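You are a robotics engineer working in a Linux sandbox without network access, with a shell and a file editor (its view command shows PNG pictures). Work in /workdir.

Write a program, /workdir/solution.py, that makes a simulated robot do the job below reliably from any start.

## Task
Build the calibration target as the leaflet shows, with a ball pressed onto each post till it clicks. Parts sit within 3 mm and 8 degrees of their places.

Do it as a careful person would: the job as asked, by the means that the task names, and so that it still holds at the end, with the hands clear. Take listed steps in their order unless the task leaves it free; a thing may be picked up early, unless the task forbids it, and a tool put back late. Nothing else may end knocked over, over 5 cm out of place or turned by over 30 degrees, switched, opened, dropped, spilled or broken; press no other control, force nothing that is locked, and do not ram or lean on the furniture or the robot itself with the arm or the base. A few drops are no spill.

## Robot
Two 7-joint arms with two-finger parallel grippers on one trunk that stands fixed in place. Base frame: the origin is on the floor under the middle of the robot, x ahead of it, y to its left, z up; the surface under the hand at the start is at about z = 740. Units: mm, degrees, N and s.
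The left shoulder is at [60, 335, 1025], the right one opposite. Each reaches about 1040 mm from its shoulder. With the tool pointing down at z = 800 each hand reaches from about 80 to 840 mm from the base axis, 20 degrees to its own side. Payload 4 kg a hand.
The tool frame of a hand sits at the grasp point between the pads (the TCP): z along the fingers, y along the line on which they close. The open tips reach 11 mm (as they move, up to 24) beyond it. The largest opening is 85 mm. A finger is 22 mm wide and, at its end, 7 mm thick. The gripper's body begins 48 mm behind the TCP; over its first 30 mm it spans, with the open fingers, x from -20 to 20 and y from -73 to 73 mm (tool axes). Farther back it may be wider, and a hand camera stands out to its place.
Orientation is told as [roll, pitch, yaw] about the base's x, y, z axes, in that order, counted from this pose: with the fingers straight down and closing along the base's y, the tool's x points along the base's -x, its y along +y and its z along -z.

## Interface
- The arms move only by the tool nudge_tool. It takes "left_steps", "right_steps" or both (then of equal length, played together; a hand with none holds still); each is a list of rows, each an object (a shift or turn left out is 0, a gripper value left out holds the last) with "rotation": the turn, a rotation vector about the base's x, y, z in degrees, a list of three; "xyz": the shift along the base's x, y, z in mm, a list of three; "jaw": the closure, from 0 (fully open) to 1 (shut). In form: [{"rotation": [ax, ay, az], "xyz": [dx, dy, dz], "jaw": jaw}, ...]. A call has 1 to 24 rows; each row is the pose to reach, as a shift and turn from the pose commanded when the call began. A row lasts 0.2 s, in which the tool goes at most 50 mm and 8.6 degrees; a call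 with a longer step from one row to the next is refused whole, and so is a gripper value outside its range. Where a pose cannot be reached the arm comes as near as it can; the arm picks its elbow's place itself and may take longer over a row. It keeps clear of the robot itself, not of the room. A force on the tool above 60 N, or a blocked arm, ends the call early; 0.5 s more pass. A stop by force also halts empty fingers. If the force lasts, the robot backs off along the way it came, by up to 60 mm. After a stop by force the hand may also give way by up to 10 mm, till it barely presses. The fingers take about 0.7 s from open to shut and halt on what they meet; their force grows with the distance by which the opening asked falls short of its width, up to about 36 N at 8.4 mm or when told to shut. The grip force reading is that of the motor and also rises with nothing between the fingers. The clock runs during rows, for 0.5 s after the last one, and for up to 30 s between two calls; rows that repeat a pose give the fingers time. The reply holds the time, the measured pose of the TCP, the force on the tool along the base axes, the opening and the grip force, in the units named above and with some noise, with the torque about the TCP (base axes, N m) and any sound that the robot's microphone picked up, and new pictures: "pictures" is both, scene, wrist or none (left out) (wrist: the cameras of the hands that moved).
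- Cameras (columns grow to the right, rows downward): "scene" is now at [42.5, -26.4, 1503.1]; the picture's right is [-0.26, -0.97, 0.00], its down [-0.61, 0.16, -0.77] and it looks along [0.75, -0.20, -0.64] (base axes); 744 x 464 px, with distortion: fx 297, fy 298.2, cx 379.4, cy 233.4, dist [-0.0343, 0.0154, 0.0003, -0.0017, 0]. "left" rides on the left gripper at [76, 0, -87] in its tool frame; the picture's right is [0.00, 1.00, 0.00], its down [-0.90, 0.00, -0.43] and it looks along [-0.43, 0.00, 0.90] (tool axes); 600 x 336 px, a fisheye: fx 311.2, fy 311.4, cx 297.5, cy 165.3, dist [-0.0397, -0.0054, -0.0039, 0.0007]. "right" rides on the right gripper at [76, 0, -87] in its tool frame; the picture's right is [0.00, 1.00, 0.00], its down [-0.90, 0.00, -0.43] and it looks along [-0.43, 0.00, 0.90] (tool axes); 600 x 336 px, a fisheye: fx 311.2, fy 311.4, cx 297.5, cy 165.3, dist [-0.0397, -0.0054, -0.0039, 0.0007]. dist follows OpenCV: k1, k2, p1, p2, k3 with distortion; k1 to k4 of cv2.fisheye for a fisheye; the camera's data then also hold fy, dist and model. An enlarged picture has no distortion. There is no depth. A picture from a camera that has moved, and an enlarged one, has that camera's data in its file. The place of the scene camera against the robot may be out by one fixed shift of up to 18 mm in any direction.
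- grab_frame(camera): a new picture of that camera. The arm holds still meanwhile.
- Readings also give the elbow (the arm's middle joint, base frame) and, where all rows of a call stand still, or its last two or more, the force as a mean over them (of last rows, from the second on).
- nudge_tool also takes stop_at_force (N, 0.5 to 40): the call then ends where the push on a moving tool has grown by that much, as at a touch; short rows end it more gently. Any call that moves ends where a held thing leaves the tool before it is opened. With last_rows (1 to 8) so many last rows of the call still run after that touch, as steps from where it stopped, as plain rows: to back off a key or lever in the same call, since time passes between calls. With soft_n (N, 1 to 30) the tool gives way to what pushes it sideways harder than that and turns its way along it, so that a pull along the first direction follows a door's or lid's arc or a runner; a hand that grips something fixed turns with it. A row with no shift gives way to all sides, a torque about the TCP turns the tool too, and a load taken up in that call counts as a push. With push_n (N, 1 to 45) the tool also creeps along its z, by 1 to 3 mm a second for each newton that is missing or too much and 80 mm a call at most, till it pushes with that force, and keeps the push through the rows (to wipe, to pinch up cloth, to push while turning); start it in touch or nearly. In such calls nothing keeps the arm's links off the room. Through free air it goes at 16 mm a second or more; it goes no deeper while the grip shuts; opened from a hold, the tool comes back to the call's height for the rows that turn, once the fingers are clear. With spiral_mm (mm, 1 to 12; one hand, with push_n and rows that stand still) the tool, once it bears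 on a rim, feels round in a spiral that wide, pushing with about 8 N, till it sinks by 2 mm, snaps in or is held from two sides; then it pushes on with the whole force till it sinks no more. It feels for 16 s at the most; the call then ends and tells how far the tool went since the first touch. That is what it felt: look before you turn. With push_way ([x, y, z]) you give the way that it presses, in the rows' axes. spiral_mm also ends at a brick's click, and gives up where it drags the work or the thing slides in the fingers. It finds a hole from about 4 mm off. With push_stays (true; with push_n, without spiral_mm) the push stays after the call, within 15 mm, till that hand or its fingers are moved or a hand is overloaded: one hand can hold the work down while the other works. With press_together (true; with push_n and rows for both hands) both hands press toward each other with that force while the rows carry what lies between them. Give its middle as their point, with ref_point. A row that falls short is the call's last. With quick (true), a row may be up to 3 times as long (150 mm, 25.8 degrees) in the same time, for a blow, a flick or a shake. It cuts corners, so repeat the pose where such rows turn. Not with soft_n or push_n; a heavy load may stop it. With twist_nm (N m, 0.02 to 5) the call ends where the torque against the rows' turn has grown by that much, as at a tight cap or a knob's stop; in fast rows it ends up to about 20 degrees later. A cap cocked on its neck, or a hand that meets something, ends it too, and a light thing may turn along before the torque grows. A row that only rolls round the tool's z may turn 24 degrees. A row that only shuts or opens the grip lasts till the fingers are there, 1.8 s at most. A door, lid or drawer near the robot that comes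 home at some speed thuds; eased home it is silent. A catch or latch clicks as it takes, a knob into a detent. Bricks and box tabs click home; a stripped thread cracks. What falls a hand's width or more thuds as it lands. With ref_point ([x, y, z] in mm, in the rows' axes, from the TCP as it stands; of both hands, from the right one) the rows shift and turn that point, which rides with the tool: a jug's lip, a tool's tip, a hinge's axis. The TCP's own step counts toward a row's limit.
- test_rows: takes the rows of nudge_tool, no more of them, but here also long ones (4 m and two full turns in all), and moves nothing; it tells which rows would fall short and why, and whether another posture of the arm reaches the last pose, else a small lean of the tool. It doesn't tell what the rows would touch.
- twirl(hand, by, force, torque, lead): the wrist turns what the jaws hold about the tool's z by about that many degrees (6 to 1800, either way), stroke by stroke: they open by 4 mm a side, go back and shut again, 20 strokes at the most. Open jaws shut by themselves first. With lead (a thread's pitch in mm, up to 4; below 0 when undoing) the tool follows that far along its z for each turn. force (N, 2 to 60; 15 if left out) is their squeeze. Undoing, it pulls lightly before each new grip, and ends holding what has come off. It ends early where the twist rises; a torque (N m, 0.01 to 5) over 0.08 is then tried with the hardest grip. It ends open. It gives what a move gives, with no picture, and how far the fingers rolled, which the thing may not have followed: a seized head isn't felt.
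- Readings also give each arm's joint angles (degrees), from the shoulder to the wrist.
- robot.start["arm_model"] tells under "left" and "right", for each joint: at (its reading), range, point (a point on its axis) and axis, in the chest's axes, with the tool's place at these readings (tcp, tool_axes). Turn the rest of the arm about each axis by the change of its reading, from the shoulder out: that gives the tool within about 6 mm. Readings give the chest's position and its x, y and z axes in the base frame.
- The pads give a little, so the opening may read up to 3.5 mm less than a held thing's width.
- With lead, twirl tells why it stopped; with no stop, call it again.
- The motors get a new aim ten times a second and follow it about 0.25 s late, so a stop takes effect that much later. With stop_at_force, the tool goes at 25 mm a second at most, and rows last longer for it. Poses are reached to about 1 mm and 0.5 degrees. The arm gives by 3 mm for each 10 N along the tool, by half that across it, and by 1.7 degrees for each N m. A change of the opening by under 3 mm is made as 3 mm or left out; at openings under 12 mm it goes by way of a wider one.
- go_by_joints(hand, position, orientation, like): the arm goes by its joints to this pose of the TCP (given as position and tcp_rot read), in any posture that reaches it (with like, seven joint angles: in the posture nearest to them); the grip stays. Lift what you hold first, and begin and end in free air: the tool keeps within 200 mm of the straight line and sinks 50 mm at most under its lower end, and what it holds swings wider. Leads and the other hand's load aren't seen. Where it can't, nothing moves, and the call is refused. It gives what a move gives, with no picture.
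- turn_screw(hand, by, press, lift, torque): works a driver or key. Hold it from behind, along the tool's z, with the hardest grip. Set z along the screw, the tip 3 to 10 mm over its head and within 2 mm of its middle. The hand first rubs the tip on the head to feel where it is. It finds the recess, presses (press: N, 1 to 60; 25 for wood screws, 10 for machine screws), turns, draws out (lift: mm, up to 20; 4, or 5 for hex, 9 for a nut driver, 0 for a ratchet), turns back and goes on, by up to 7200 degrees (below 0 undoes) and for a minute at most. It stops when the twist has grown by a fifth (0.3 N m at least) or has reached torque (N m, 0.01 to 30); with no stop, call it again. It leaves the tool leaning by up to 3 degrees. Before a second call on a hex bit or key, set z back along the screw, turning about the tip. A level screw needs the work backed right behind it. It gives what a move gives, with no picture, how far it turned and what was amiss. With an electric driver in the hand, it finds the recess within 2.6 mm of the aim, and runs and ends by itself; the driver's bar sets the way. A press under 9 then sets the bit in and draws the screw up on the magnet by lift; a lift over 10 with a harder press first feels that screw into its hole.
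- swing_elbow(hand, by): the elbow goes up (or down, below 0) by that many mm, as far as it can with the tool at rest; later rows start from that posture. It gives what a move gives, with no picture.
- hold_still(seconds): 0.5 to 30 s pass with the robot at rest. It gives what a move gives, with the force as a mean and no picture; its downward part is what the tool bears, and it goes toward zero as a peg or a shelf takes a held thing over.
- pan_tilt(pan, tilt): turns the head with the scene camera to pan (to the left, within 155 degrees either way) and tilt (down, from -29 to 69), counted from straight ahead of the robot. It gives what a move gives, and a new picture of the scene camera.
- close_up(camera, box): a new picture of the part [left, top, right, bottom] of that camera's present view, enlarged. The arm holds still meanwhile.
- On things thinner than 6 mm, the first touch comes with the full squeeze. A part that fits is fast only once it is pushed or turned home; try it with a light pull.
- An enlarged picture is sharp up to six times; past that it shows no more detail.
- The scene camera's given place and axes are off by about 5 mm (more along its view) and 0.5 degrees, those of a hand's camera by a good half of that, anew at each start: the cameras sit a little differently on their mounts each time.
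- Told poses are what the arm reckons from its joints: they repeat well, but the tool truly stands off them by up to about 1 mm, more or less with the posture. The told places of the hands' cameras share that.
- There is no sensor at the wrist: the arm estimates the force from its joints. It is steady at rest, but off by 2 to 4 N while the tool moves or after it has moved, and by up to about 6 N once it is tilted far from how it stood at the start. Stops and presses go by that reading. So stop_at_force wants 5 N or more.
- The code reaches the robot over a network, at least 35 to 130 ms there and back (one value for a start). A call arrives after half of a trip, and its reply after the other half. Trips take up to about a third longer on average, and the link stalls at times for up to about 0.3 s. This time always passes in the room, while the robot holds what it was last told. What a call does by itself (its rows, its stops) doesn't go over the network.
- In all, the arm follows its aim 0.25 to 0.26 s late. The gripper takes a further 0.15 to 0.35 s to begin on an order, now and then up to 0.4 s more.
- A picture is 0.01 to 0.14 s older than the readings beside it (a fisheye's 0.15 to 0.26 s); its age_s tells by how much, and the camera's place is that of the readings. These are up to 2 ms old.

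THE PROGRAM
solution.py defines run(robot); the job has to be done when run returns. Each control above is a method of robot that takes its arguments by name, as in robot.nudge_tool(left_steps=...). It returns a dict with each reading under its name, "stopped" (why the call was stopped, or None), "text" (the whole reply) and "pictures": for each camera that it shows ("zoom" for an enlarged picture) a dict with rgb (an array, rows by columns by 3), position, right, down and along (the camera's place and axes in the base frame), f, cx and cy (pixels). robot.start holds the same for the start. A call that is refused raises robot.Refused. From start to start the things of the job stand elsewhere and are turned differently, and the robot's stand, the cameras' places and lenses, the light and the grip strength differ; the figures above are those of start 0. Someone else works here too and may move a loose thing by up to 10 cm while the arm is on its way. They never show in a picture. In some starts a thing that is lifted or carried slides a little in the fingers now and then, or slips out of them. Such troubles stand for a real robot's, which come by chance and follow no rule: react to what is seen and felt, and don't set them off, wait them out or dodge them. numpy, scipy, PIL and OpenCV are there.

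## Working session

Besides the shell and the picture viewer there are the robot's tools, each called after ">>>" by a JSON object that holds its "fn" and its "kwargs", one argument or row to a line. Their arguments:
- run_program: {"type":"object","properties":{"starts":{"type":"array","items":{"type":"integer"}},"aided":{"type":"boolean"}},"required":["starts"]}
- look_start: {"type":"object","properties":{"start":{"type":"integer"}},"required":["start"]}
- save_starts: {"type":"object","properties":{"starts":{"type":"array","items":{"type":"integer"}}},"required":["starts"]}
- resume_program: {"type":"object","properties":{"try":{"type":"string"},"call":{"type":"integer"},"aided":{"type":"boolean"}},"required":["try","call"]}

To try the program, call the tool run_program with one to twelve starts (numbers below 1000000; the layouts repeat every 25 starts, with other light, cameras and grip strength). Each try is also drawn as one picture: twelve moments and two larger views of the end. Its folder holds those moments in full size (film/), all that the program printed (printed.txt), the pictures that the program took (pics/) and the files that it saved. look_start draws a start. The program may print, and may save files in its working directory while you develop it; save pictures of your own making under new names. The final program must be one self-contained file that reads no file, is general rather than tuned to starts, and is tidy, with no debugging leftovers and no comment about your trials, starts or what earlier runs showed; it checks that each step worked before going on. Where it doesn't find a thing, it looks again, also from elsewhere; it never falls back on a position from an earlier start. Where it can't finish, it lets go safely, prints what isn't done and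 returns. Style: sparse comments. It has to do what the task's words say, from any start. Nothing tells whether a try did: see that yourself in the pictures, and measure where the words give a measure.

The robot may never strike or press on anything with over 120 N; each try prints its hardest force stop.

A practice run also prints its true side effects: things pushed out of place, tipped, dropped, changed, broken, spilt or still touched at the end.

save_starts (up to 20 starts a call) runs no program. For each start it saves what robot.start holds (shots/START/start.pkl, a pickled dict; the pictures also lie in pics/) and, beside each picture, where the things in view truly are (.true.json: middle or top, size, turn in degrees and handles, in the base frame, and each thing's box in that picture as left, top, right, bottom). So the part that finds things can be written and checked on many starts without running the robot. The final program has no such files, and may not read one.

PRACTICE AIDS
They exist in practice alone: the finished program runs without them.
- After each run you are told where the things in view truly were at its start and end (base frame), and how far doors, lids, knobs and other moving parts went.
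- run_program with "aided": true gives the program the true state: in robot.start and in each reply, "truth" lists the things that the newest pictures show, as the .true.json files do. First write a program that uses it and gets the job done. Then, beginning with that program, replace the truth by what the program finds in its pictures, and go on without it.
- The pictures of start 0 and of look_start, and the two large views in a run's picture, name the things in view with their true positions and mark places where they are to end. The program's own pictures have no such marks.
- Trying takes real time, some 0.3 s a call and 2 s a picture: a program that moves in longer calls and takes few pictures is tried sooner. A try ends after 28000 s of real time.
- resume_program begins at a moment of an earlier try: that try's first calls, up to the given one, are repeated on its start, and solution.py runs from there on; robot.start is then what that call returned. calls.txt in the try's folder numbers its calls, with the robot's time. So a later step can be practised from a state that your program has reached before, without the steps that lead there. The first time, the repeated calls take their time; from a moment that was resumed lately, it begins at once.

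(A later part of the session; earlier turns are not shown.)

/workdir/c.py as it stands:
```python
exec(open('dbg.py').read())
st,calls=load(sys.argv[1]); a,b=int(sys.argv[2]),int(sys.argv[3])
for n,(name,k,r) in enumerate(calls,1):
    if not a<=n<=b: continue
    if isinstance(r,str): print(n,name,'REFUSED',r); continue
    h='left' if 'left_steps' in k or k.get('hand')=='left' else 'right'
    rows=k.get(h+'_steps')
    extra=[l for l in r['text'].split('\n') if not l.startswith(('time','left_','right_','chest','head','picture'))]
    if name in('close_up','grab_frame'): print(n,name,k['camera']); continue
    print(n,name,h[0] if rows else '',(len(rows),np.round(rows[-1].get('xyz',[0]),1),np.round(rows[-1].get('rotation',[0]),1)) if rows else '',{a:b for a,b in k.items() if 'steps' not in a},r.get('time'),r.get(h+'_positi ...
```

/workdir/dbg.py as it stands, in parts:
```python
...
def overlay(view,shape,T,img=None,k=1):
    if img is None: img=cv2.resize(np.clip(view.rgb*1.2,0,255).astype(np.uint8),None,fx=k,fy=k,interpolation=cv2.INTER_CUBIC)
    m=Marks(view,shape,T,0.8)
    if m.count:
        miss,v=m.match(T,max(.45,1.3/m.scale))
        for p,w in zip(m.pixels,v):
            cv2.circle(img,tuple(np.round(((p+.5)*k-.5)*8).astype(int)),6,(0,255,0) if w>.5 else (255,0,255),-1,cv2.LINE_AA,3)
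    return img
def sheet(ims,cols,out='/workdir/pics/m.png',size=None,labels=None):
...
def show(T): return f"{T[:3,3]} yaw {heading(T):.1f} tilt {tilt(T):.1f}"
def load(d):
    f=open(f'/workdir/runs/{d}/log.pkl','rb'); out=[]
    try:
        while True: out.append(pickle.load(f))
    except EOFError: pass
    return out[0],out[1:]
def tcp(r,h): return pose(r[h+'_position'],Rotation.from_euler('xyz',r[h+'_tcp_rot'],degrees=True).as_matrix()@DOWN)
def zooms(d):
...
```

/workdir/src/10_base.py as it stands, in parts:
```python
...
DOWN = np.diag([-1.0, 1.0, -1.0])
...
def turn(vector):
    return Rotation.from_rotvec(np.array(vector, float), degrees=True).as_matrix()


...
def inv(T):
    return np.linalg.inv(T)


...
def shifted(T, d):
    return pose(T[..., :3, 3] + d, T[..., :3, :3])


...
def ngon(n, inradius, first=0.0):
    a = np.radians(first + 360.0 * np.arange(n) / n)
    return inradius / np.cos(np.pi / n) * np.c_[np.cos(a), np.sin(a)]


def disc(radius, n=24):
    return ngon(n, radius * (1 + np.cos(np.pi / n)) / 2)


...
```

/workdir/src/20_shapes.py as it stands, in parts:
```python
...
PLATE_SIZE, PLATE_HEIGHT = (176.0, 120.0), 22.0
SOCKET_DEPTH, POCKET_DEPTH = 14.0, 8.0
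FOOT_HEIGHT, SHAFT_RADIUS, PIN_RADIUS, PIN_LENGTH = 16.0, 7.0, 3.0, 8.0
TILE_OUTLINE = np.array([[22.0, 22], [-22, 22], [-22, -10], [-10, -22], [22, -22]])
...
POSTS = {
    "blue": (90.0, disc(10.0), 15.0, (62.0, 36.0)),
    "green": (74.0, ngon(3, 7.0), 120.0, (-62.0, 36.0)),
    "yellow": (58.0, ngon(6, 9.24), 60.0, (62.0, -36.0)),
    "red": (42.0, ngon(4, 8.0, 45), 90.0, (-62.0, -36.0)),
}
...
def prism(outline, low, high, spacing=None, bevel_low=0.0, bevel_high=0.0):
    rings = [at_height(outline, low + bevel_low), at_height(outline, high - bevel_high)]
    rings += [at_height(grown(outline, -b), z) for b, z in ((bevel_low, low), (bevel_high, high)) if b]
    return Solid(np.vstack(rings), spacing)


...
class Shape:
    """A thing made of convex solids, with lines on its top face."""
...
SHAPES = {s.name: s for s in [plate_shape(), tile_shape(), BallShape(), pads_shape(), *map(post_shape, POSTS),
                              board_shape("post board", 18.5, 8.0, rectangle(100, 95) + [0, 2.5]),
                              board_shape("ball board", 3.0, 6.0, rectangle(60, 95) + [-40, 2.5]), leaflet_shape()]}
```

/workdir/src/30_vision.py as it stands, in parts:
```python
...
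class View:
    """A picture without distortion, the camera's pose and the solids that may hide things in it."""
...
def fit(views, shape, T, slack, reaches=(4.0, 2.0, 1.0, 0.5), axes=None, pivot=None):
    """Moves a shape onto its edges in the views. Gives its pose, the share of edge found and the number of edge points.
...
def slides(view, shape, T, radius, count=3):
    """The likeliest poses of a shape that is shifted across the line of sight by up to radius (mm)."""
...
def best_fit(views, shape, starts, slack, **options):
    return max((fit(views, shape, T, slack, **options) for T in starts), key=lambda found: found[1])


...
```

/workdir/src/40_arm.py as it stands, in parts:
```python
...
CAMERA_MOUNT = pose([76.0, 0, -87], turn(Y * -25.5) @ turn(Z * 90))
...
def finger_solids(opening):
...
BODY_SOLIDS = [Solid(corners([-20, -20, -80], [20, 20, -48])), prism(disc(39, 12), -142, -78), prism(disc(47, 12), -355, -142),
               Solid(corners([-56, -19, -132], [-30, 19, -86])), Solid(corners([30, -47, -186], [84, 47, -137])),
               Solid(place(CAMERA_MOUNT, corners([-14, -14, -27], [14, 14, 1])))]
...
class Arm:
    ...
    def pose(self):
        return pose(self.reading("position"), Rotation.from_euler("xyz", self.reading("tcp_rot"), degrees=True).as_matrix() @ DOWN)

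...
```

>>> {"fn": "run_program", "kwargs": {
  "starts": [7,0],
  "aided": true
}}

```text
start 7: the program ran to its end; ended at 349 s after 246 calls; force stops 0; side effects: none; picture: runs/010_start7/film.png
truly, at the start (base frame, mm): socket plate middle [611.0, -93.0, 751.0], turned -72.0 degrees; red post middle [579.0, 210.0, 770.0], turned -84.0 degrees; yellow post middle [651.0, 259.0, 778.0], turned 80.0 degrees; green post middle [460.0, 268.0, 777.0], turned -149.0 degrees; blue post middle [684.0, 121.0, 794.0], turned -84.0 degrees; chequered tile middle [478.0, -224.0, 749.0], turned -138.0 degrees; white gauge ball middle [642.0, -271.0, 762.0], turned 105.0 degrees; white gauge ball middle [790.0, -374.0, 753.0], turned 84.0 degrees; white gauge ball middle [788.0, -210.0, 753.0], turned -77.0 degrees; white gauge ball middle [708.0, -404.0, 762.0], turned 122.0 degrees; post board middle [629.0, 165.0, 748.0], turned -84.0 degrees; ball board middle [635.0, -378.0, 747.0], turned -95.0 degrees
truly, at the end (base frame, mm): socket plate middle [611.0, -93.0, 751.0], turned -72.0 degrees; red post middle [559.0, -45.0, 771.0], turned 107.0 degrees; yellow post middle [596.0, -163.0, 779.0], turned 108.0 degrees; green post middle [628.0, -26.0, 787.0], turned -72.0 degrees; blue post middle [664.0, -141.0, 795.0], turned -72.0 degrees; chequered tile middle [611.0, -93.0, 765.0], turned -72.0 degrees; white gauge ball middle [559.0, -45.0, 797.0], turned -28.0 degrees; white gauge ball middle [596.0, -163.0, 813.0], turned -88.0 degrees; white gauge ball middle [627.0, -23.0, 829.0], turned 62.0 degrees; white gauge ball middle [664.0, -141.0, 845.0], turned 2.0 degrees; green hose plug middle [406.0, 592.0, 756.0], turned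 0.0 degrees; red hose plug middle [447.0, 592.0, 756.0], turned 0.0 degrees; hose board middle [380.0, 820.0, 744.0], turned -90.0 degrees
  2. ] w27.6 g25.0 stop=stopped in row 5 (right hand): the force on the tool changed 
  rest: [ 599.7 -164.2  829.9] F[-0.7 -1.4  1.7] w27.6 g24.7 stop= 
  push: [ 602.1 -162.9  812.8] F[-1.1 -2.2 19.6] w27.1 g24.4 stop= 
    ['heard: snap']
  rest: [ 602.  -162.9  812.6] F[-1.3 -2.4 19.9] w27.1 g24.7 stop= 
  open: [ 601.9 -162.9  812.8] F[-0.3 -1.1  2.1] w42.8 g0.0 stop= 
ball right cost 1.54 (array([ -4.39, -14.34,   0.  ]), np.float64(-17.00000000000001)) (array([12.7 ,  7.96,  0.  ]), np.float64(122.25918665979724))
  seen [ 789.91 -208.84  752.96] yaw -77.0 tilt 0.0 0.5 truth [ 788. -210.  752.] yaw -77.0 tilt 0.0
  down: [ 786.3 -207.7  769.6] F[ 0.4 -0.6  1.2] w42.8 g0.0 stop= 
  shut: [ 786.1 -207.4  769.4] F[ 0.4 -0.4  1.3] w27.6 g24.4 stop= 
  lift: [ 785.5 -207.5  809.9] F[-0.2  0.8  1.3] w27.6 g24.8 stop= 
  in hand [-0.25 -0.44 -0.1 ] yaw 0.0 tilt 0.0 0.51
  plate [611.38 -90.98 761.89] yaw -72.7 tilt 0.1 0.56
  aim [629.16 -24.13 842.51]
  over: [629.  -24.4 857.4] F[ 1.  -0.6  0.7] w27.6 g24.3 stop= 
  in: [629.9 -24.3 846. ] F[-1.3 -2.3  2.3] w27.6 g24.5 stop=stopped in row 6 (right hand): the force on the tool changed 
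  rest: [629.2 -24.4 846.3] F[ 0.7 -1.7  1.7] w27.6 g24.8 stop= 
  push: [632.9 -22.5 830.6] F[-0.9 -1.6 20.4] w27.1 g25.1 stop= 
    ['heard: snap']
  rest: [632.9 -22.5 830.6] F[-1.  -1.7 20.4] w27.1 g24.8 stop= 
  open: [633.1 -22.6 830.3] F[ 0.6 -0.7  1.4] w42.8 g0.1 stop= 
ball right cost 1.0 (array([ 0., -0.,  0.]), np.float64(-102.99999999995761)) (array([ 0.05, -0.09,  0.  ]), np.float64(137.2849697851218))
  seen [ 709.37 -404.4   761.01] yaw 122.0 tilt 0.0 0.5 truth [ 708. -404.  761.] yaw 122.0 tilt 0.0
  down: [ 709.9 -403.8  777.5] F[ 0.4 -0.5  2.4] w43.2 g0.1 stop= 
  shut: [ 709.8 -404.   778.1] F[ 0.6 -0.2  2.1] w27.1 g25.0 stop= 
  lift: [ 709.4 -404.2  817.7] F[-0.6 -1.8 -1.2] w27.1 g25.0 stop= 
  in hand [0.07 0.03 0.06] yaw -0.0 tilt 0.0 0.43
  plate [611.89 -91.72 762.06] yaw -72.7 tilt 0.1 0.52
  aim [ 664.86 -140.68  859.1 ]
  over: [ 664.9 -140.2  872.3] F[-1.1  0.3  1.4] w27.1 g24.7 stop= 
  in: [ 665.5 -139.9  862.1] F[ 0.1 -0.6  2. ] w27.1 g24.5 stop=stopped in row 7 (right hand): the force on the tool changed 
  rest: [ 664.4 -139.9  862.3] F[-0.1 -0.8  1.5] w27.1 g24.8 stop= 
  push: [ 667.3 -139.   841.1] F[-0.7 -1.4 18.1] w26.5 g24.8 stop= 
    ['heard: snap']
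  rest: [ 667.1 -139.   841. ] F[-0.9 -1.8 17.6] w26.5 g24.9 stop= 
  open: [ 666.9 -139.   841.3] F[ 0.  -0.1  1.5] w43.7 g0.1 stop=

start 0: the program crashed; ended at 24 s after 18 calls; force stops 0; side effects: none; picture: runs/010_start0/film.png
truly, at the start (base frame, mm): socket plate middle [624.0, 38.0, 751.0], turned -103.0 degrees; red post middle [623.0, 315.0, 770.0], turned -90.0 degrees; yellow post middle [779.0, -48.0, 769.0], turned 176.0 degrees; green post middle [818.0, 264.0, 777.0], turned 60.0 degrees; blue post middle [718.0, 215.0, 794.0], turned -90.0 degrees; chequered tile middle [679.0, -368.0, 758.0], turned -35.0 degrees; white gauge ball middle [506.0, -106.0, 753.0], turned 27.0 degrees; white gauge ball middle [605.0, -478.0, 753.0], turned -14.0 degrees; white gauge ball middle [541.0, -302.0, 762.0], turned -118.0 degrees; white gauge ball middle [622.0, -115.0, 753.0], turned -110.0 degrees; post board middle [668.0, 265.0, 748.0], turned -90.0 degrees; ball board middle [629.0, -283.0, 747.0], turned -93.0 degrees
truly, at the end (base frame, mm): socket plate middle [624.0, 38.0, 751.0], turned -103.0 degrees; red post middle [623.0, 315.0, 770.0], turned -90.0 degrees; yellow post middle [779.0, -48.0, 769.0], turned 176.0 degrees; green post middle [818.0, 264.0, 777.0], turned 60.0 degrees; blue post middle [718.0, 215.0, 794.0], turned -90.0 degrees; chequered tile middle [677.0, -366.0, 758.0], turned -34.0 degrees; white gauge ball middle [506.0, -106.0, 753.0], turned 27.0 degrees; white gauge ball middle [605.0, -478.0, 753.0], turned -14.0 degrees; white gauge ball middle [541.0, -302.0, 762.0], turned -118.0 degrees; white gauge ball middle [622.0, -115.0, 753.0], turned -110.0 degrees; ball board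 middle [629.0, -283.0, 747.0], turned -93.0 degrees; green hose plug middle [406.0, 692.0, 756.0], turned 0.0 degrees; red hose plug middle [447.0, 692.0, 756.0], turned 0.0 degrees; calibration leaflet middle [919.0, 8.0, 873.0], turned -92.0 degrees
tile right cost 2.31 (array([ 0., -0.,  0.]), np.float64(-124.99999999999628)) (array([ 0., -0.,  0.]), np.float64(166.99999999995757))
calib right 0.93 [ 72.    -2.01 -81.31]
  seen [ 679.49 -369.56  749.35] yaw -35.0 tilt 0.0 0.97 truth [ 679. -368.  749.] yaw -35.0 tilt 0.0
  down: [ 678.9 -369.2  782. ] F[-0.8  0.2 -0.9] w59.3 g0.0 stop= 
  shut: [ 679.6 -369.4  782.3] F[-0.2 -0.3 -1. ] w43.9 g36.2 stop= 
  lift: [ 679.2 -369.3  822.2] F[-0.5  2.  -2.4] w43.9 g34.8 stop= 
NOT AT [624.17  37.9  902.95] yaw -13.3 tilt 179.9 [ 670.7 -303.1  903.2] yaw 43.9 tilt 179.8 t_joint angles: [-7.8, 49.9, -23.8, 59.6, 18.9, 73.6, 30.4]
right_elbow: [375.9, -379.0, 1298.0]
right joints allow a turn about the tool's z of: [230.0, -160.0]
chest position: [-0.1, 0.0, 1024.7]
chest axes: [[1.0, 0.0001, 0.0], [-0.0001, 1.0, 0.0], [0.0, 0.0, 1.0]]
head pan, tilt: [0.1, 51.1]
stopped in row 5 (right hand): the held thing left the tool; the commanded pose is now the measured one
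Traceback (most recent call last):
  File "solution.py", line 972, in run
    _run(_Rec(robot))
    ~~~~^^^^^^^^^^^^^
  File "solution.py", line 952, in run
    job([t for t in things if t.name==n][0],seats(n,plate.T),15)
    ~~~^^^^^^^^^^^^^^^^^^^^^^^^^^^^^^^^^^^^^^^^^^^^^^^^^^^^^^^^^
  File "solution.py", line 935, in job
    go(a,aloft(plate.T@goal@inv(grip),place(grip,sh.points),CEIL))
    ~~^^^^^^^^^^^^^^^^^^^^^^^^^^^^^^^^^^^^^^^^^^^^^^^^^^^^^^^^^^^^
  File "solution.py", line 912, in go
    if not a.is_at(T): print('NOT AT',show(T),show(a.pose),r['text'][-400:]); raise Trouble()
                                                                              ^^^^^^^^^^^^^^^
<run_path>.Trouble
```

```bash
cd /workdir && sed -e 's/np.float64//g; s/array//g; s/stopped in row/row/; s/: the force on the tool changed//' runs/010_start7/printed.txt | grep -v -e '  down' -e '  lift' -e '  over' -e '\[\]' | head -78 | cut -c1-140; python3 c.py 010_start0 14 18 | cut -c1-400
```

```text
tile right cost 2.2 (([ 0., -0.,  0.]), (132.0000000000217)) (([ 0., -0.,  0.]), (-162.00000000005394))
calib right 0.82 [ 74.04  -0.13 -84.76]
  seen [ 478.81 -222.57  739.97] yaw -138.6 tilt 0.0 0.96 truth [ 478. -224.  740.] yaw -138.0 tilt 0.0
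  shut: [ 478.  -222.3  772.8] F[0.4 0.  1. ] w43.9 g24.7 stop= 
  in hand [-0.01  0.13 -0.1 ] yaw -0.3 tilt 0.3 0.92
  plate [611.5  -92.38 761.93] yaw -72.6 tilt 0.0 0.82
  aim [610.5  -92.67 786.86]
  in: [610.  -92.7 788.9] F[-1.7 -0.4  1.3] w43.9 g24.4 stop=row 7 (right hand) 
  rest: [610.  -92.7 788.9] F[-1.7 -0.5  1.1] w43.9 g25.4 stop= 
  push: [610.4 -92.4 788.7] F[-5.8 -2.9 14.4] w43.9 g24.9 stop= 
  rest: [610.4 -92.4 788.7] F[-5.8 -2.8 14.4] w43.9 g25.0 stop= 
  open: [610.2 -92.6 788.7] F[-1.6 -0.5  1.2] w59.1 g0.1 stop= 
blue left cost 2.22 (([ -9.15, -20.55,   0.  ]), (155.99999999999997)) (([ -4.92, -21.95,   0.  ]), (167.36019646586507))
calib left 0.92 [ 79.13  -0.21 -83.1 ]
  seen [684.22 120.71 748.94] yaw -84.2 tilt 0.0 0.74 truth [684. 121. 749.] yaw -84.0 tilt 0.0
  shut: [678.2 123.1 825.4] F[1.  0.4 0.2] w14.0 g24.3 stop= 
  in hand [-1.15 -1.77 -0.26] yaw -0.4 tilt 1.5 0.64
  plate [611.03 -93.34 761.8 ] yaw -72.4 tilt 0.1 0.64
  aim [ 657.87 -140.19  824.4 ]
  in: [ 658.9 -141.1  838.2] F[0.8 0.6 0.2] w14.0 g24.9 stop=row 5 (left hand)  
  rest: [ 658.3 -140.8  837.9] F[ 1.1  0.6 -0.3] w14.0 g24.4 stop= 
  push: [ 660.  -141.   825.8] F[-3.7  4.6 13.1] w14.0 g25.0 stop= 
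  rest: [ 660.2 -141.1  825.8] F[-3.5  4.5 13. ] w14.0 g24.9 stop= 
  open: [ 660.2 -141.   825.8] F[-0.4  1.3  0. ] w28.8 g0.0 stop= 
green left cost 1.12 (([ 0., -0.,  0.]), (91.00000000005552)) (([-0.05,  0.03,  0.  ]), (167.55111614818387))
  seen [462.66 269.92 740.62] yaw -147.8 tilt 0.0 0.58 truth [460. 268. 740.] yaw -149.0 tilt 0.0
  shut: [463.1 269.7 798.2] F[-0.1  0.  -0.1] w14.0 g25.5 stop= 
  in hand [-0.11 -0.3  -0.7 ] yaw -1.1 tilt 0.4 0.72
  plate [610.76 -93.33 761.69] yaw -72.6 tilt 0.0 0.72
  aim [626.73 -23.44 805.92]
  in: [627.1 -23.8 808.4] F[-0.4  1.2 -0.3] w14.0 g25.4 stop=row 8 (left hand)  
  rest: [627.1 -23.9 808.4] F[-0.2  1.1 -0.5] w14.0 g24.8 stop= 
  push: [627.2 -24.  808.2] F[-3.   2.5 14.1] w14.0 g24.3 stop= 
  rest: [627.2 -24.  808.2] F[-3.   2.4 14. ] w14.0 g25.0 stop= 
  open: [626.9 -23.7 808.4] F[-0.2  1.6 -0.5] w28.8 g0.1 stop= 
yellow left cost 1.54 (([ -9.64, -11.49,   0.  ]), (139.99999999999997)) (([ -3.29, -14.6 ,   0.  ]), (167.45033448156136))
  seen [651.06 258.8  749.02] yaw 79.9 tilt 0.0 0.68 truth [651. 259. 749.] yaw 80.0 tilt 0.0
  shut: [648.1 261.7 794.3] F[ 0.  -0.2  0.2] w14.0 g25.0 stop= 
  in hand [-0.15 -0.31 -0.09] yaw -0.2 tilt 0.1 0.56
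  plate [611.11 -93.61 761.64] yaw -72.5 tilt 0.1 0.65
  aim [ 591.11 -162.54  793.11]
  in: [ 591.2 -162.7  795. ] F[0.7 0.7 0.6] w14.0 g24.5 stop=row 8 (left hand)  
  rest: [ 591.2 -162.7  795. ] F[1.  0.4 0.3] w14.0 g24.8 stop= 
  push: [ 591.4 -162.9  794.8] F[-5.3  5.8 14.7] w14.0 g24.5 stop= 
  rest: [ 591.4 -162.9  794.8] F[-5.2  5.9 14.6] w14.0 g24.5 stop= 
  open: [ 591.3 -162.7  794.9] F[ 0.8  0.3 -0.9] w28.8 g0.1 stop= 
red left cost 1.0 (([ 0., -0.,  0.]), (170.99999999995265)) (([-0.08,  0.02,  0.  ]), (2.535609161740634))
  seen [578.72 209.47 748.7 ] yaw -84.1 tilt 0.0 0.62 truth [579. 210. 749.] yaw -84.0 tilt 0.0
  shut: [578.9 210.3 791.9] F[-0.8  1.2  0.3] w14.0 g25.2 stop= 
  in hand [-0.06 -0.03 -0.05] yaw 0.1 tilt 0.1 0.8
  plate [611.86 -93.15 761.83] yaw -72.5 tilt 0.0 0.7
  aim [558.86 -44.88 791.06]
  in: [558.9 -45.4 792.9] F[-0.3  0.3  1.3] w14.0 g24.7 stop=row 7 (left hand)  
  rest: [558.9 -45.4 792.9] F[0.  0.2 0.9] w14.0 g25.0 stop= 
  push: [559.1 -45.5 792.7] F[-4.4  4.1 14.3] w14.0 g25.0 stop= 
  rest: [559.1 -45.5 792.7] F[-4.5  3.9 14.3] w14.0 g24.7 stop= 
  open: [559.8 -45.5 792.8] F[-0.5 -0.5  0.1] w28.8 g0.0 stop= 
ball right cost 1.0 (([ 0., -0.,  0.]), (135.00000000001606)) (([-0.02, -0.01,  0.  ]), (2.487646609577477))
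  seen [ 642.59 -269.44  761.04] yaw 105.0 tilt 0.0 0.56 truth [ 642. -271.  761.] yaw 105.0 tilt 0.0
  shut: [ 642.7 -269.3  777.8] F[-0.8 -0.7  1.4] w27.6 g24.9 stop= 
  in hand [-0.19  0.01  0.03] yaw -0.0 tilt 0.0 0.37
  plate [612.13 -92.44 762.18] yaw -72.6 tilt 0.0 0.62
  aim [559.37 -44.14 810.86]
  in: [560.1 -43.2 813.7] F[ 0.3 -1.5  2.7] w27.6 g25.4 stop=row 6 (right hand) 
  rest: [560.2 -44.2 813.8] F[-0.2 -1.3  1.4] w27.6 g24.8 stop= 
  push: [561.7 -43.3 793. ] F[-1.2 -2.6 17. ] w27.1 g24.6 stop= 
    ['heard: snap']
  rest: [561.6 -43.2 793. ] F[-1.2 -2.4 16.8] w27.1 g24.7 stop= 
  open: [561.6 -43.5 793.2] F[-0.8 -0.8  1.1] w42.8 g0.0 stop= 
ball right cost 1.54 (([ -8.82, -12.14,   0.  ]), (-36.00000000000003)) (([ 6.93, 13.26,  0.  ]), (152.42673199065237))
  seen [ 791.7  -373.44  752.51] yaw 84.0 tilt 0.0 0.56 truth [ 790. -374.  752.] yaw 84.0 tilt 0.0
  shut: [ 787.9 -370.2  768.9] F[-0.6 -1.2  0.9] w27.6 g24.6 stop= 
  in hand [ 0.38  0.69 -0.17] yaw 0.0 tilt 0.0 0.55
  plate [611.92 -92.23 762.27] yaw -72.7 tilt 0.0 0.52
  aim [ 599.58 -164.1   826.8 ]
  in: [ 599.7 -164.2  829.9] F[-0.7 -1.4  2. ] w27.6 g25.0 stop=row 5 (right hand) 
  rest: [ 599.7 -164.2  829.9] F[-0.7 -1.4  1.7] w27.6 g24.7 stop= 
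  push: [ 602.1 -162.9  812.8] F[-1.1 -2.2 19.6] w27.1 g24.4 stop= 
14 nudge_tool r (1, array([ -0. ,   0.5, -29.8]), array([-0.1, -0.1, -0.1])) {'stop_at_force': 10} 18.4 [678.9, -369.2, 782.0] [-0.1, -0.1, -125.3] [-0.8, 0.2, -0.9] 59.3 ["right joints allow a turn about the tool's z of: [260.0, -150.0]"]
15 nudge_tool r (1, array([0]), array([0])) {} 20.0 [679.6, -369.4, 782.3] [-0.1, 0.0, -125.3] [-0.2, -0.3, -1.0] 43.9 ["right joints allow a turn about the tool's z of: [260.0, -150.0]"]
16 nudge_tool r (3, array([ 0.,  0., 40.]), array([ 0.,  0., -0.])) {} 21.2 [679.2, -369.3, 822.2] [-0.1, 0.0, -125.4] [-0.5, 2.0, -2.4] 43.9 ["right joints allow a turn about the tool's z of: [260.0, -150.0]"]
17 nudge_tool r (14, array([-55. , 407.2,  80.7]), array([  0. ,  -0. , -67.9])) {} 22.9 [670.7, -302.9, 903.2] [0.3, 0.1, -136.1] [-0.6, 1.4, 0.8] 0.0 ["right joints allow a turn about the tool's z of: [230.0, -160.0]", 'stopped in row 5 (right hand): the held thing left the tool; the commanded pose is now the measured one']
18 hold_still   {'seconds': 0.5} 24.0 [670.7, -303.1, 903.2] [0.2, 0.1, -136.1] [-0.5, 1.4, 0.3] 0.0 []
```

View /workdir/runs/010_start7/film.png

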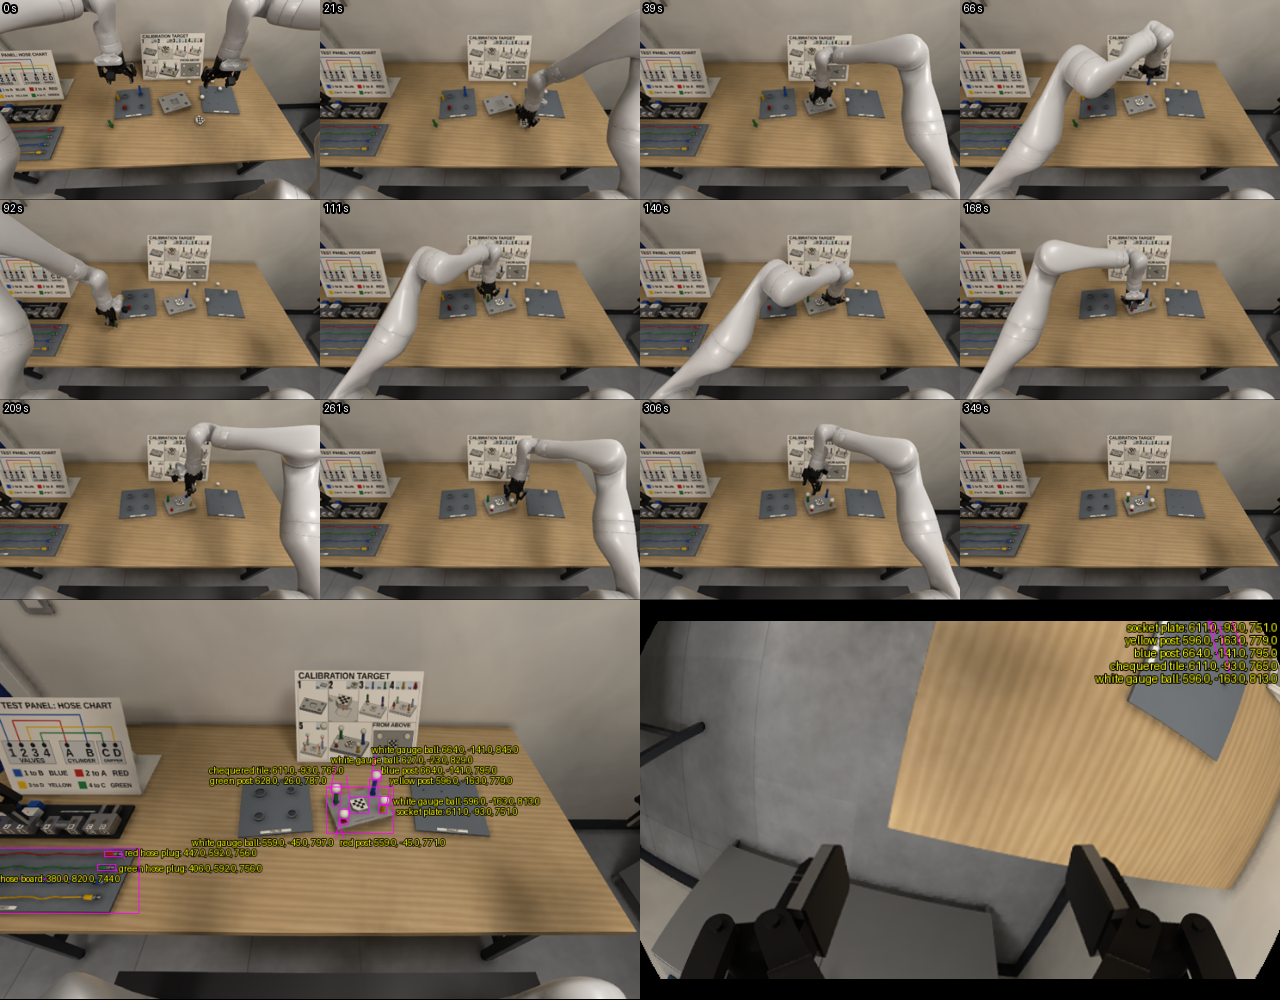

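```bash
cd /workdir && sed -i 's/SOCKET_DEPTH, POCKET_DEPTH = 14.0, 8.0/SOCKET_DEPTH, POCKET_DEPTH = 12.0, 6.0/' src/20_shapes.py && python3 - <<'EOF'
exec(open('/workdir/dbg.py').read())
z=zooms('010_start7')
print([(i,p['n'],p['cam'][0],round(p['f'])) for i,p in enumerate(z)])
ids=[10,11,12,14,15, 16,17,18,20,21, 22,23,24,26,27, 28,29,30,32,33]
sheet([np.clip(z[i]['rgb']*1.25,0,255).astype(np.uint8) for i in ids],5,size=300,labels=ids)
EOF
```

```text
[(0, 8, 'r', 922), (1, 9, 'r', 922), (2, 10, 'r', 1845), (3, 13, 'r', 1129), (4, 19, 'r', 920), (5, 20, 'r', 632), (6, 23, 'r', 746), (7, 32, 'r', 1104), (8, 37, 'l', 922), (9, 38, 'l', 922), (10, 39, 'l', 1523), (11, 42, 'l', 1130), (12, 48, 'l', 913), (13, 49, 'l', 715), (14, 52, 'l', 910), (15, 61, 'l', 1024), (16, 64, 'l', 1290), (17, 67, 'l', 849), (18, 73, 'l', 680), (19, 74, 'l', 611), (20, 77, 'l', 801), (21, 86, 'l', 841), (22, 89, 'l', 1735), (23, 92, 'l', 1094), (24, 98, 'l', 872), (25, 99, 'l', 628), (26, 102, 'l', 701), (27, 111, 'l', 1039), (28, 114, 'l', 1927), (29, 117, 'l', 1280), (30, 124, 'l', 1074), (31, 125, 'l', 672), (32, 128, 'l', 774), (33, 137, 'l', 1216), (34, 142, 'r', 1654), (35, 145, 'r', 1076), (36, 152, 'r', 929), (37, 153, 'r', 634), (38, 156, 'r', 521), (39, 165, 'r', 878), (40, 168, 'r', 1542), (41, 171, 'r', 1068), (42, 178, 'r', 987), (43, 179, 'r', 556), (44, 182, 'r', 560), (45, 191, 'r', 885), (46, 195, 'r', 1551), (47, 198, 'r', 1062), (48, 205, 'r', 979), (49, 206, 'r', 476), (50, 209, 'r', 559), (51, 218, 'r', 872), (52, 221, 'r', 1618), (53, 224, 'r', 1043), (54, 230, 'r', 910), (55, 231, 'r', 731), (56, 234, 'r', 505), (57, 243, 'r', 844)]
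```

View /workdir/pics/m.png

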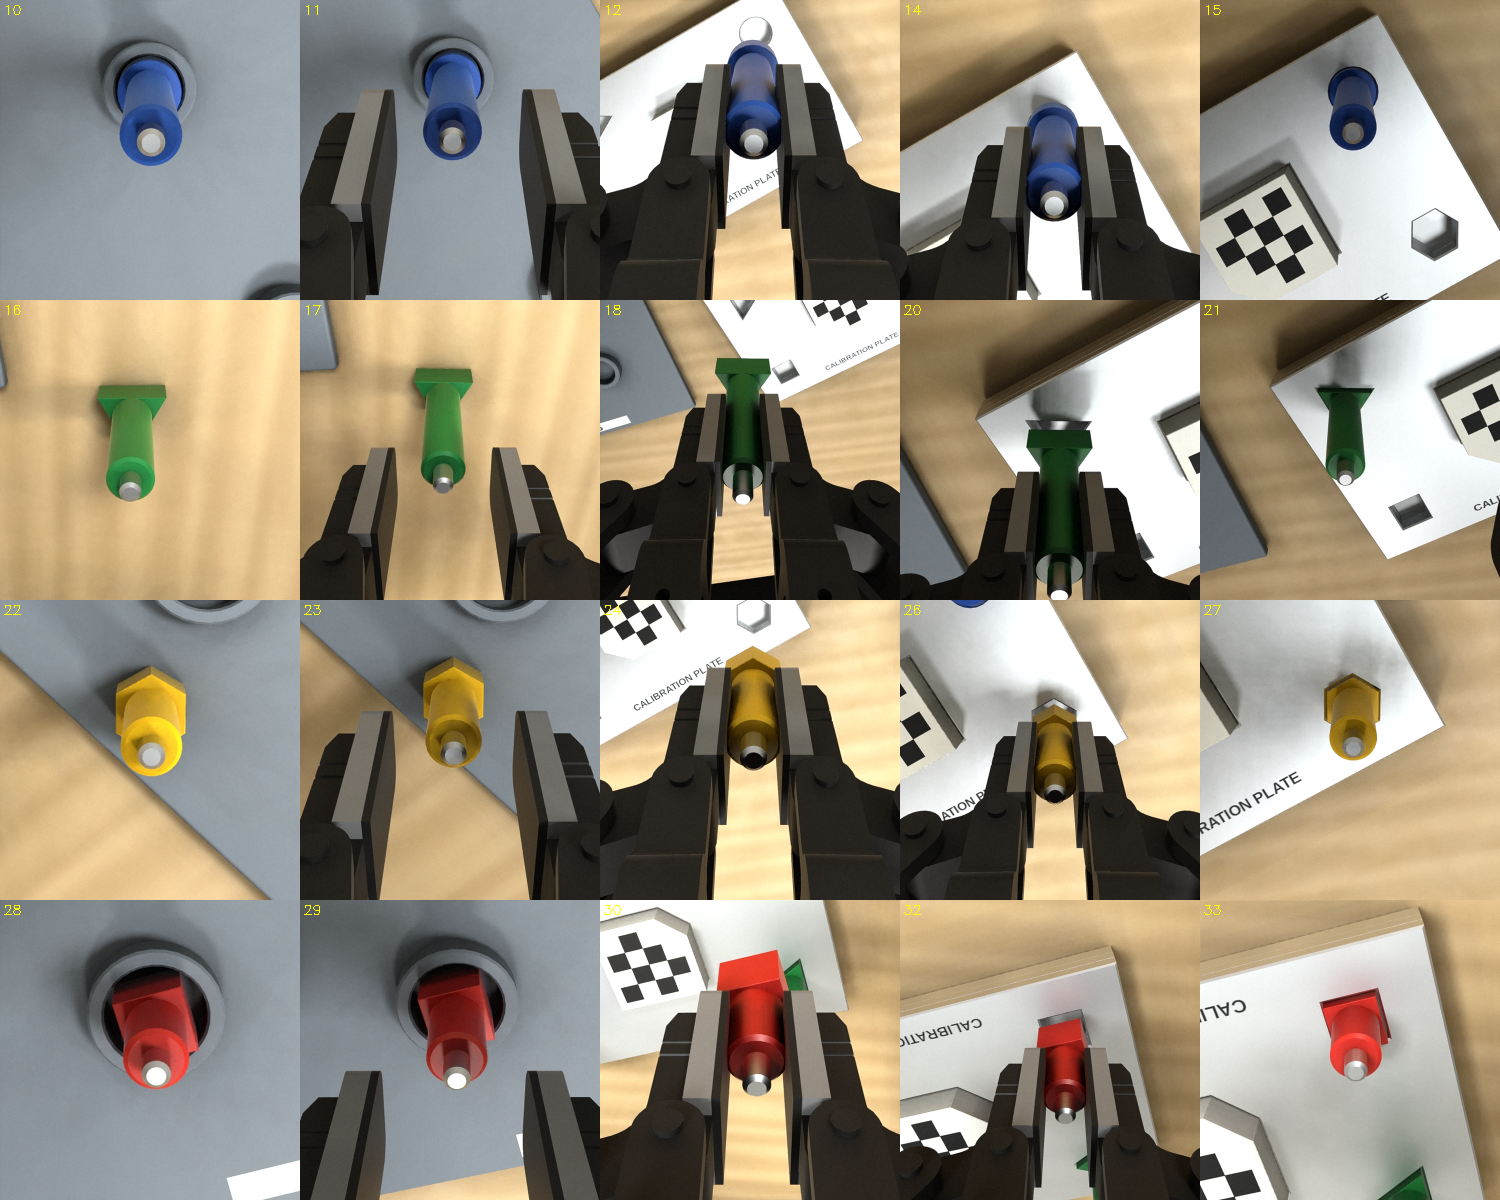

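```bash
cd /workdir && cat >> dbg.py <<'EOF'
def mount_from(z,i,j):
    vs=[View(z[k],CAMERA_MOUNT) for k in (i,j)]; sh=SHAPES['pads']
    T,s,c=best_fit(vs,sh,[shifted(T,v.T[:3,2]*d) for v in vs for T in slides(v,sh,pose(R=DOWN),14,1) for d in (-4,0,4)],[9,9,9,.3,.3,.3],reaches=(6,3,1.5,.7,.4),pivot=DOWN@CAMERA_MOUNT[:3,3])
    return inv(T@pose(R=DOWN))@CAMERA_MOUNT
def wview(p,mount):
    v=View(p,p['tcp']@mount); v.screens=[(so,p['tcp']) for so in finger_solids(max(p['w']-1,0))+BODY_SOLIDS[:2]]; return v
EOF
cat > an6.py <<'EOF'
exec(open('/workdir/dbg.py').read())
z=zooms('010_start7'); M=mount_from(z,8,9)
data={'blue':(10,11,12,[684.2,120.7,749],-84,825.4),'green':(16,17,18,[463,269.9,740],-148.5,0),'yellow':(22,23,24,[651,258.8,749],80,0),'red':(28,29,30,[578.7,209.5,749],-84,0)}
st_,calls=load('010_start7')
def make(name,fh,size,sr,pr,pl,bl,bs,bp):
    length=POSTS[name][0]; foot={'blue':disc(size),'green':ngon(3,size),'yellow':ngon(6,size),'red':ngon(4,size,45)}[name]; top=length-pl
    solids=[prism(foot,0,fh,.8,bevel_low=bl),prism(disc(sr),fh,top,1.5,bevel_high=bs),prism(disc(pr,16),top,length,1.,bevel_high=bp)]
    return Shape(name,solids,solids,coloured=2)
ims=[]
for name,(a,b,c,p,yaw,_) in data.items():
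    vs=[wview(z[k],M) for k in (a,b)]; vh=wview(z[c],M)
    shut=[r for n,(nm,k,r) in enumerate(calls,1) if z[b]['n']<n<z[c]['n'] and nm=='nudge_tool'][1]
    T0=pose(p,turn(Z*yaw))
    par=dict(fh=13,size={'blue':10,'green':7,'yellow':9.24,'red':8}[name],sr=7,pr=3,pl=8,bl=.7,bs=1,bp=1)
    def score(par):
        sh=make(name,**par)
        T,s,_=fit(vs,sh,T0,[3,3,.3,.3,.3,4],reaches=(2,1,.5))
        H,s2,_=fit([vh],sh,z[c]['tcp']@inv(tcp(shut,'left'))@T,[2,.5,.5,.5,1,3],reaches=(2,1,.5),axes=z[c]['tcp'][:3,:3])
        return s*2+s2,T,H,sh
    for rep in range(2):
      for k,ds in dict(fh=[-2,-1,-.5,.5,1,2],size=[-.6,-.3,-.15,.15,.3,.6],sr=[-.2,.2],pr=[-.2,.2],pl=[-1,1],bl=[-.5,.5],bs=[-.4,.4],bp=[-.4,.4]).items():
        par=max([dict(par,**{k:max(par[k]+d,.05)}) for d in [0]+ds],key=lambda q:score(q)[0])
    s,T,H,sh=score(par); print(name,{k:round(v,2) for k,v in par.items()},round(s/3,2),show(T))
    ims+=[overlay(vs[0],sh,T),overlay(vh,sh,H)]
sheet(ims,4,size=450)
EOF
python3 an6.py
```

```text
blue {'fh': 14, 'size': 10, 'sr': 7, 'pr': 3, 'pl': 8, 'bl': 1.7, 'bs': 1, 'bp': 1} 0.71 [684.08 120.73 748.92] yaw -83.8 tilt 0.1
green {'fh': 15, 'size': 7, 'sr': 7, 'pr': 3, 'pl': 8, 'bl': 0.7, 'bs': 1, 'bp': 1} 0.72 [462.63 270.25 739.94] yaw -148.8 tilt 0.0
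yellow {'fh': 15, 'size': 9.24, 'sr': 7, 'pr': 3, 'pl': 8, 'bl': 1.2, 'bs': 1, 'bp': 1} 0.6 [650.97 258.75 748.95] yaw 79.4 tilt 0.0
red {'fh': 15, 'size': 8, 'sr': 7, 'pr': 3, 'pl': 8, 'bl': 0.05, 'bs': 1, 'bp': 1} 0.68 [578.82 209.44 749.05] yaw -83.9 tilt 0.1
```

View /workdir/pics/m.png

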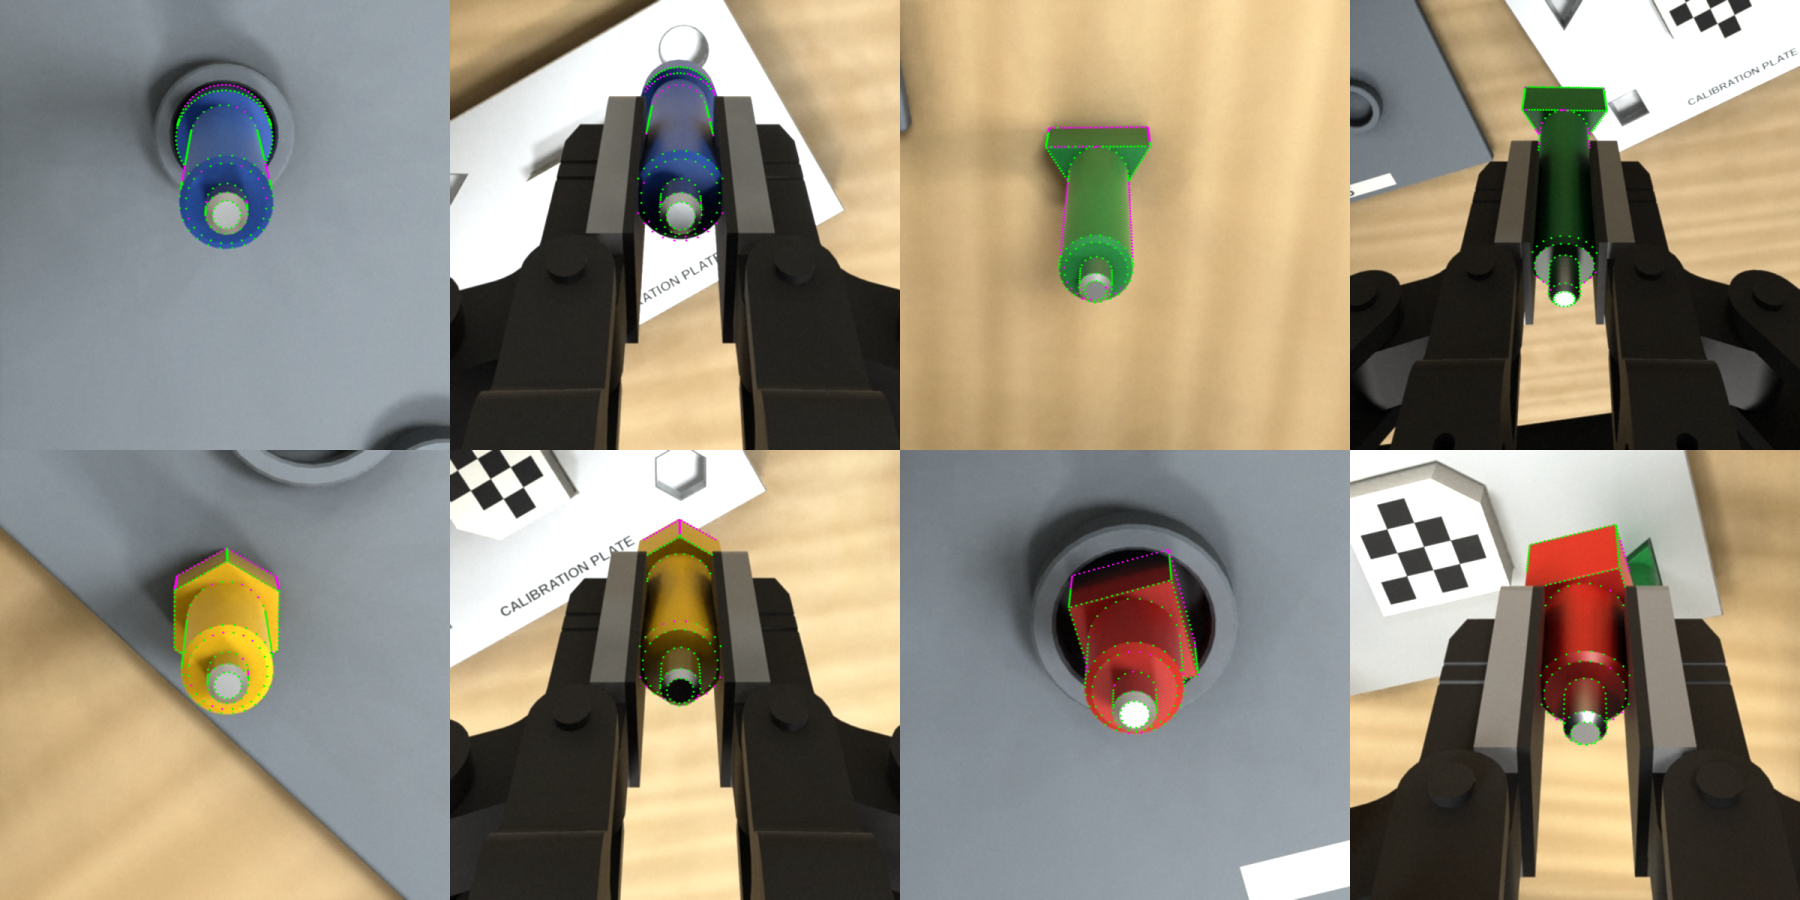

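```bash
cd /workdir
python3 - <<'EOF'
p='/workdir/src/20_shapes.py'; s=open(p).read()
s=s.replace('PIN_LENGTH = 16.0,','PIN_LENGTH = 15.0,')
open(p,'w').write(s)
EOF
python3 - <<'EOF'
exec(open('/workdir/dbg.py').read())
ims=[]
for s in range(25):
    st=pickle.load(open(f'shots/{s}/start.pkl','rb')); im=st['pictures']['scene']['rgb']; ims.append(im)
sheet(ims,5,size=372,labels=list(range(25)))
EOF
grep -h "leaflet" -A0 runs/*/printed.txt | head -2; python3 - <<'EOF'
exec(open('/workdir/dbg.py').read())
for d in sorted(glob.glob('runs/008*')):
    z=zooms(d[5:]); print({(tuple(t['centre']),tuple(t['size']),t['yaw']) for p in z for t in p['truth'] or [] if 'leaflet' in t['name']})
EOF
```

```text
{((919.0, 8.0, 873.0), (420.0, 193.0, 265.0), -92.0)}
{((908.0, 55.0, 873.0), (420.0, 193.0, 265.0), -89.0)}
{((882.0, 129.0, 873.0), (420.0, 193.0, 265.0), -90.0)}
{((931.0, 97.0, 873.0), (420.0, 193.0, 265.0), -90.0)}
{((921.0, 33.0, 873.0), (420.0, 193.0, 265.0), -93.0)}
{((872.0, -18.0, 873.0), (420.0, 193.0, 265.0), -89.0)}
{((930.0, 112.0, 873.0), (420.0, 193.0, 265.0), -91.0)}
{((873.0, 0.0, 873.0), (420.0, 193.0, 265.0), -90.0)}
{((919.0, 129.0, 873.0), (420.0, 193.0, 265.0), -88.0)}
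```

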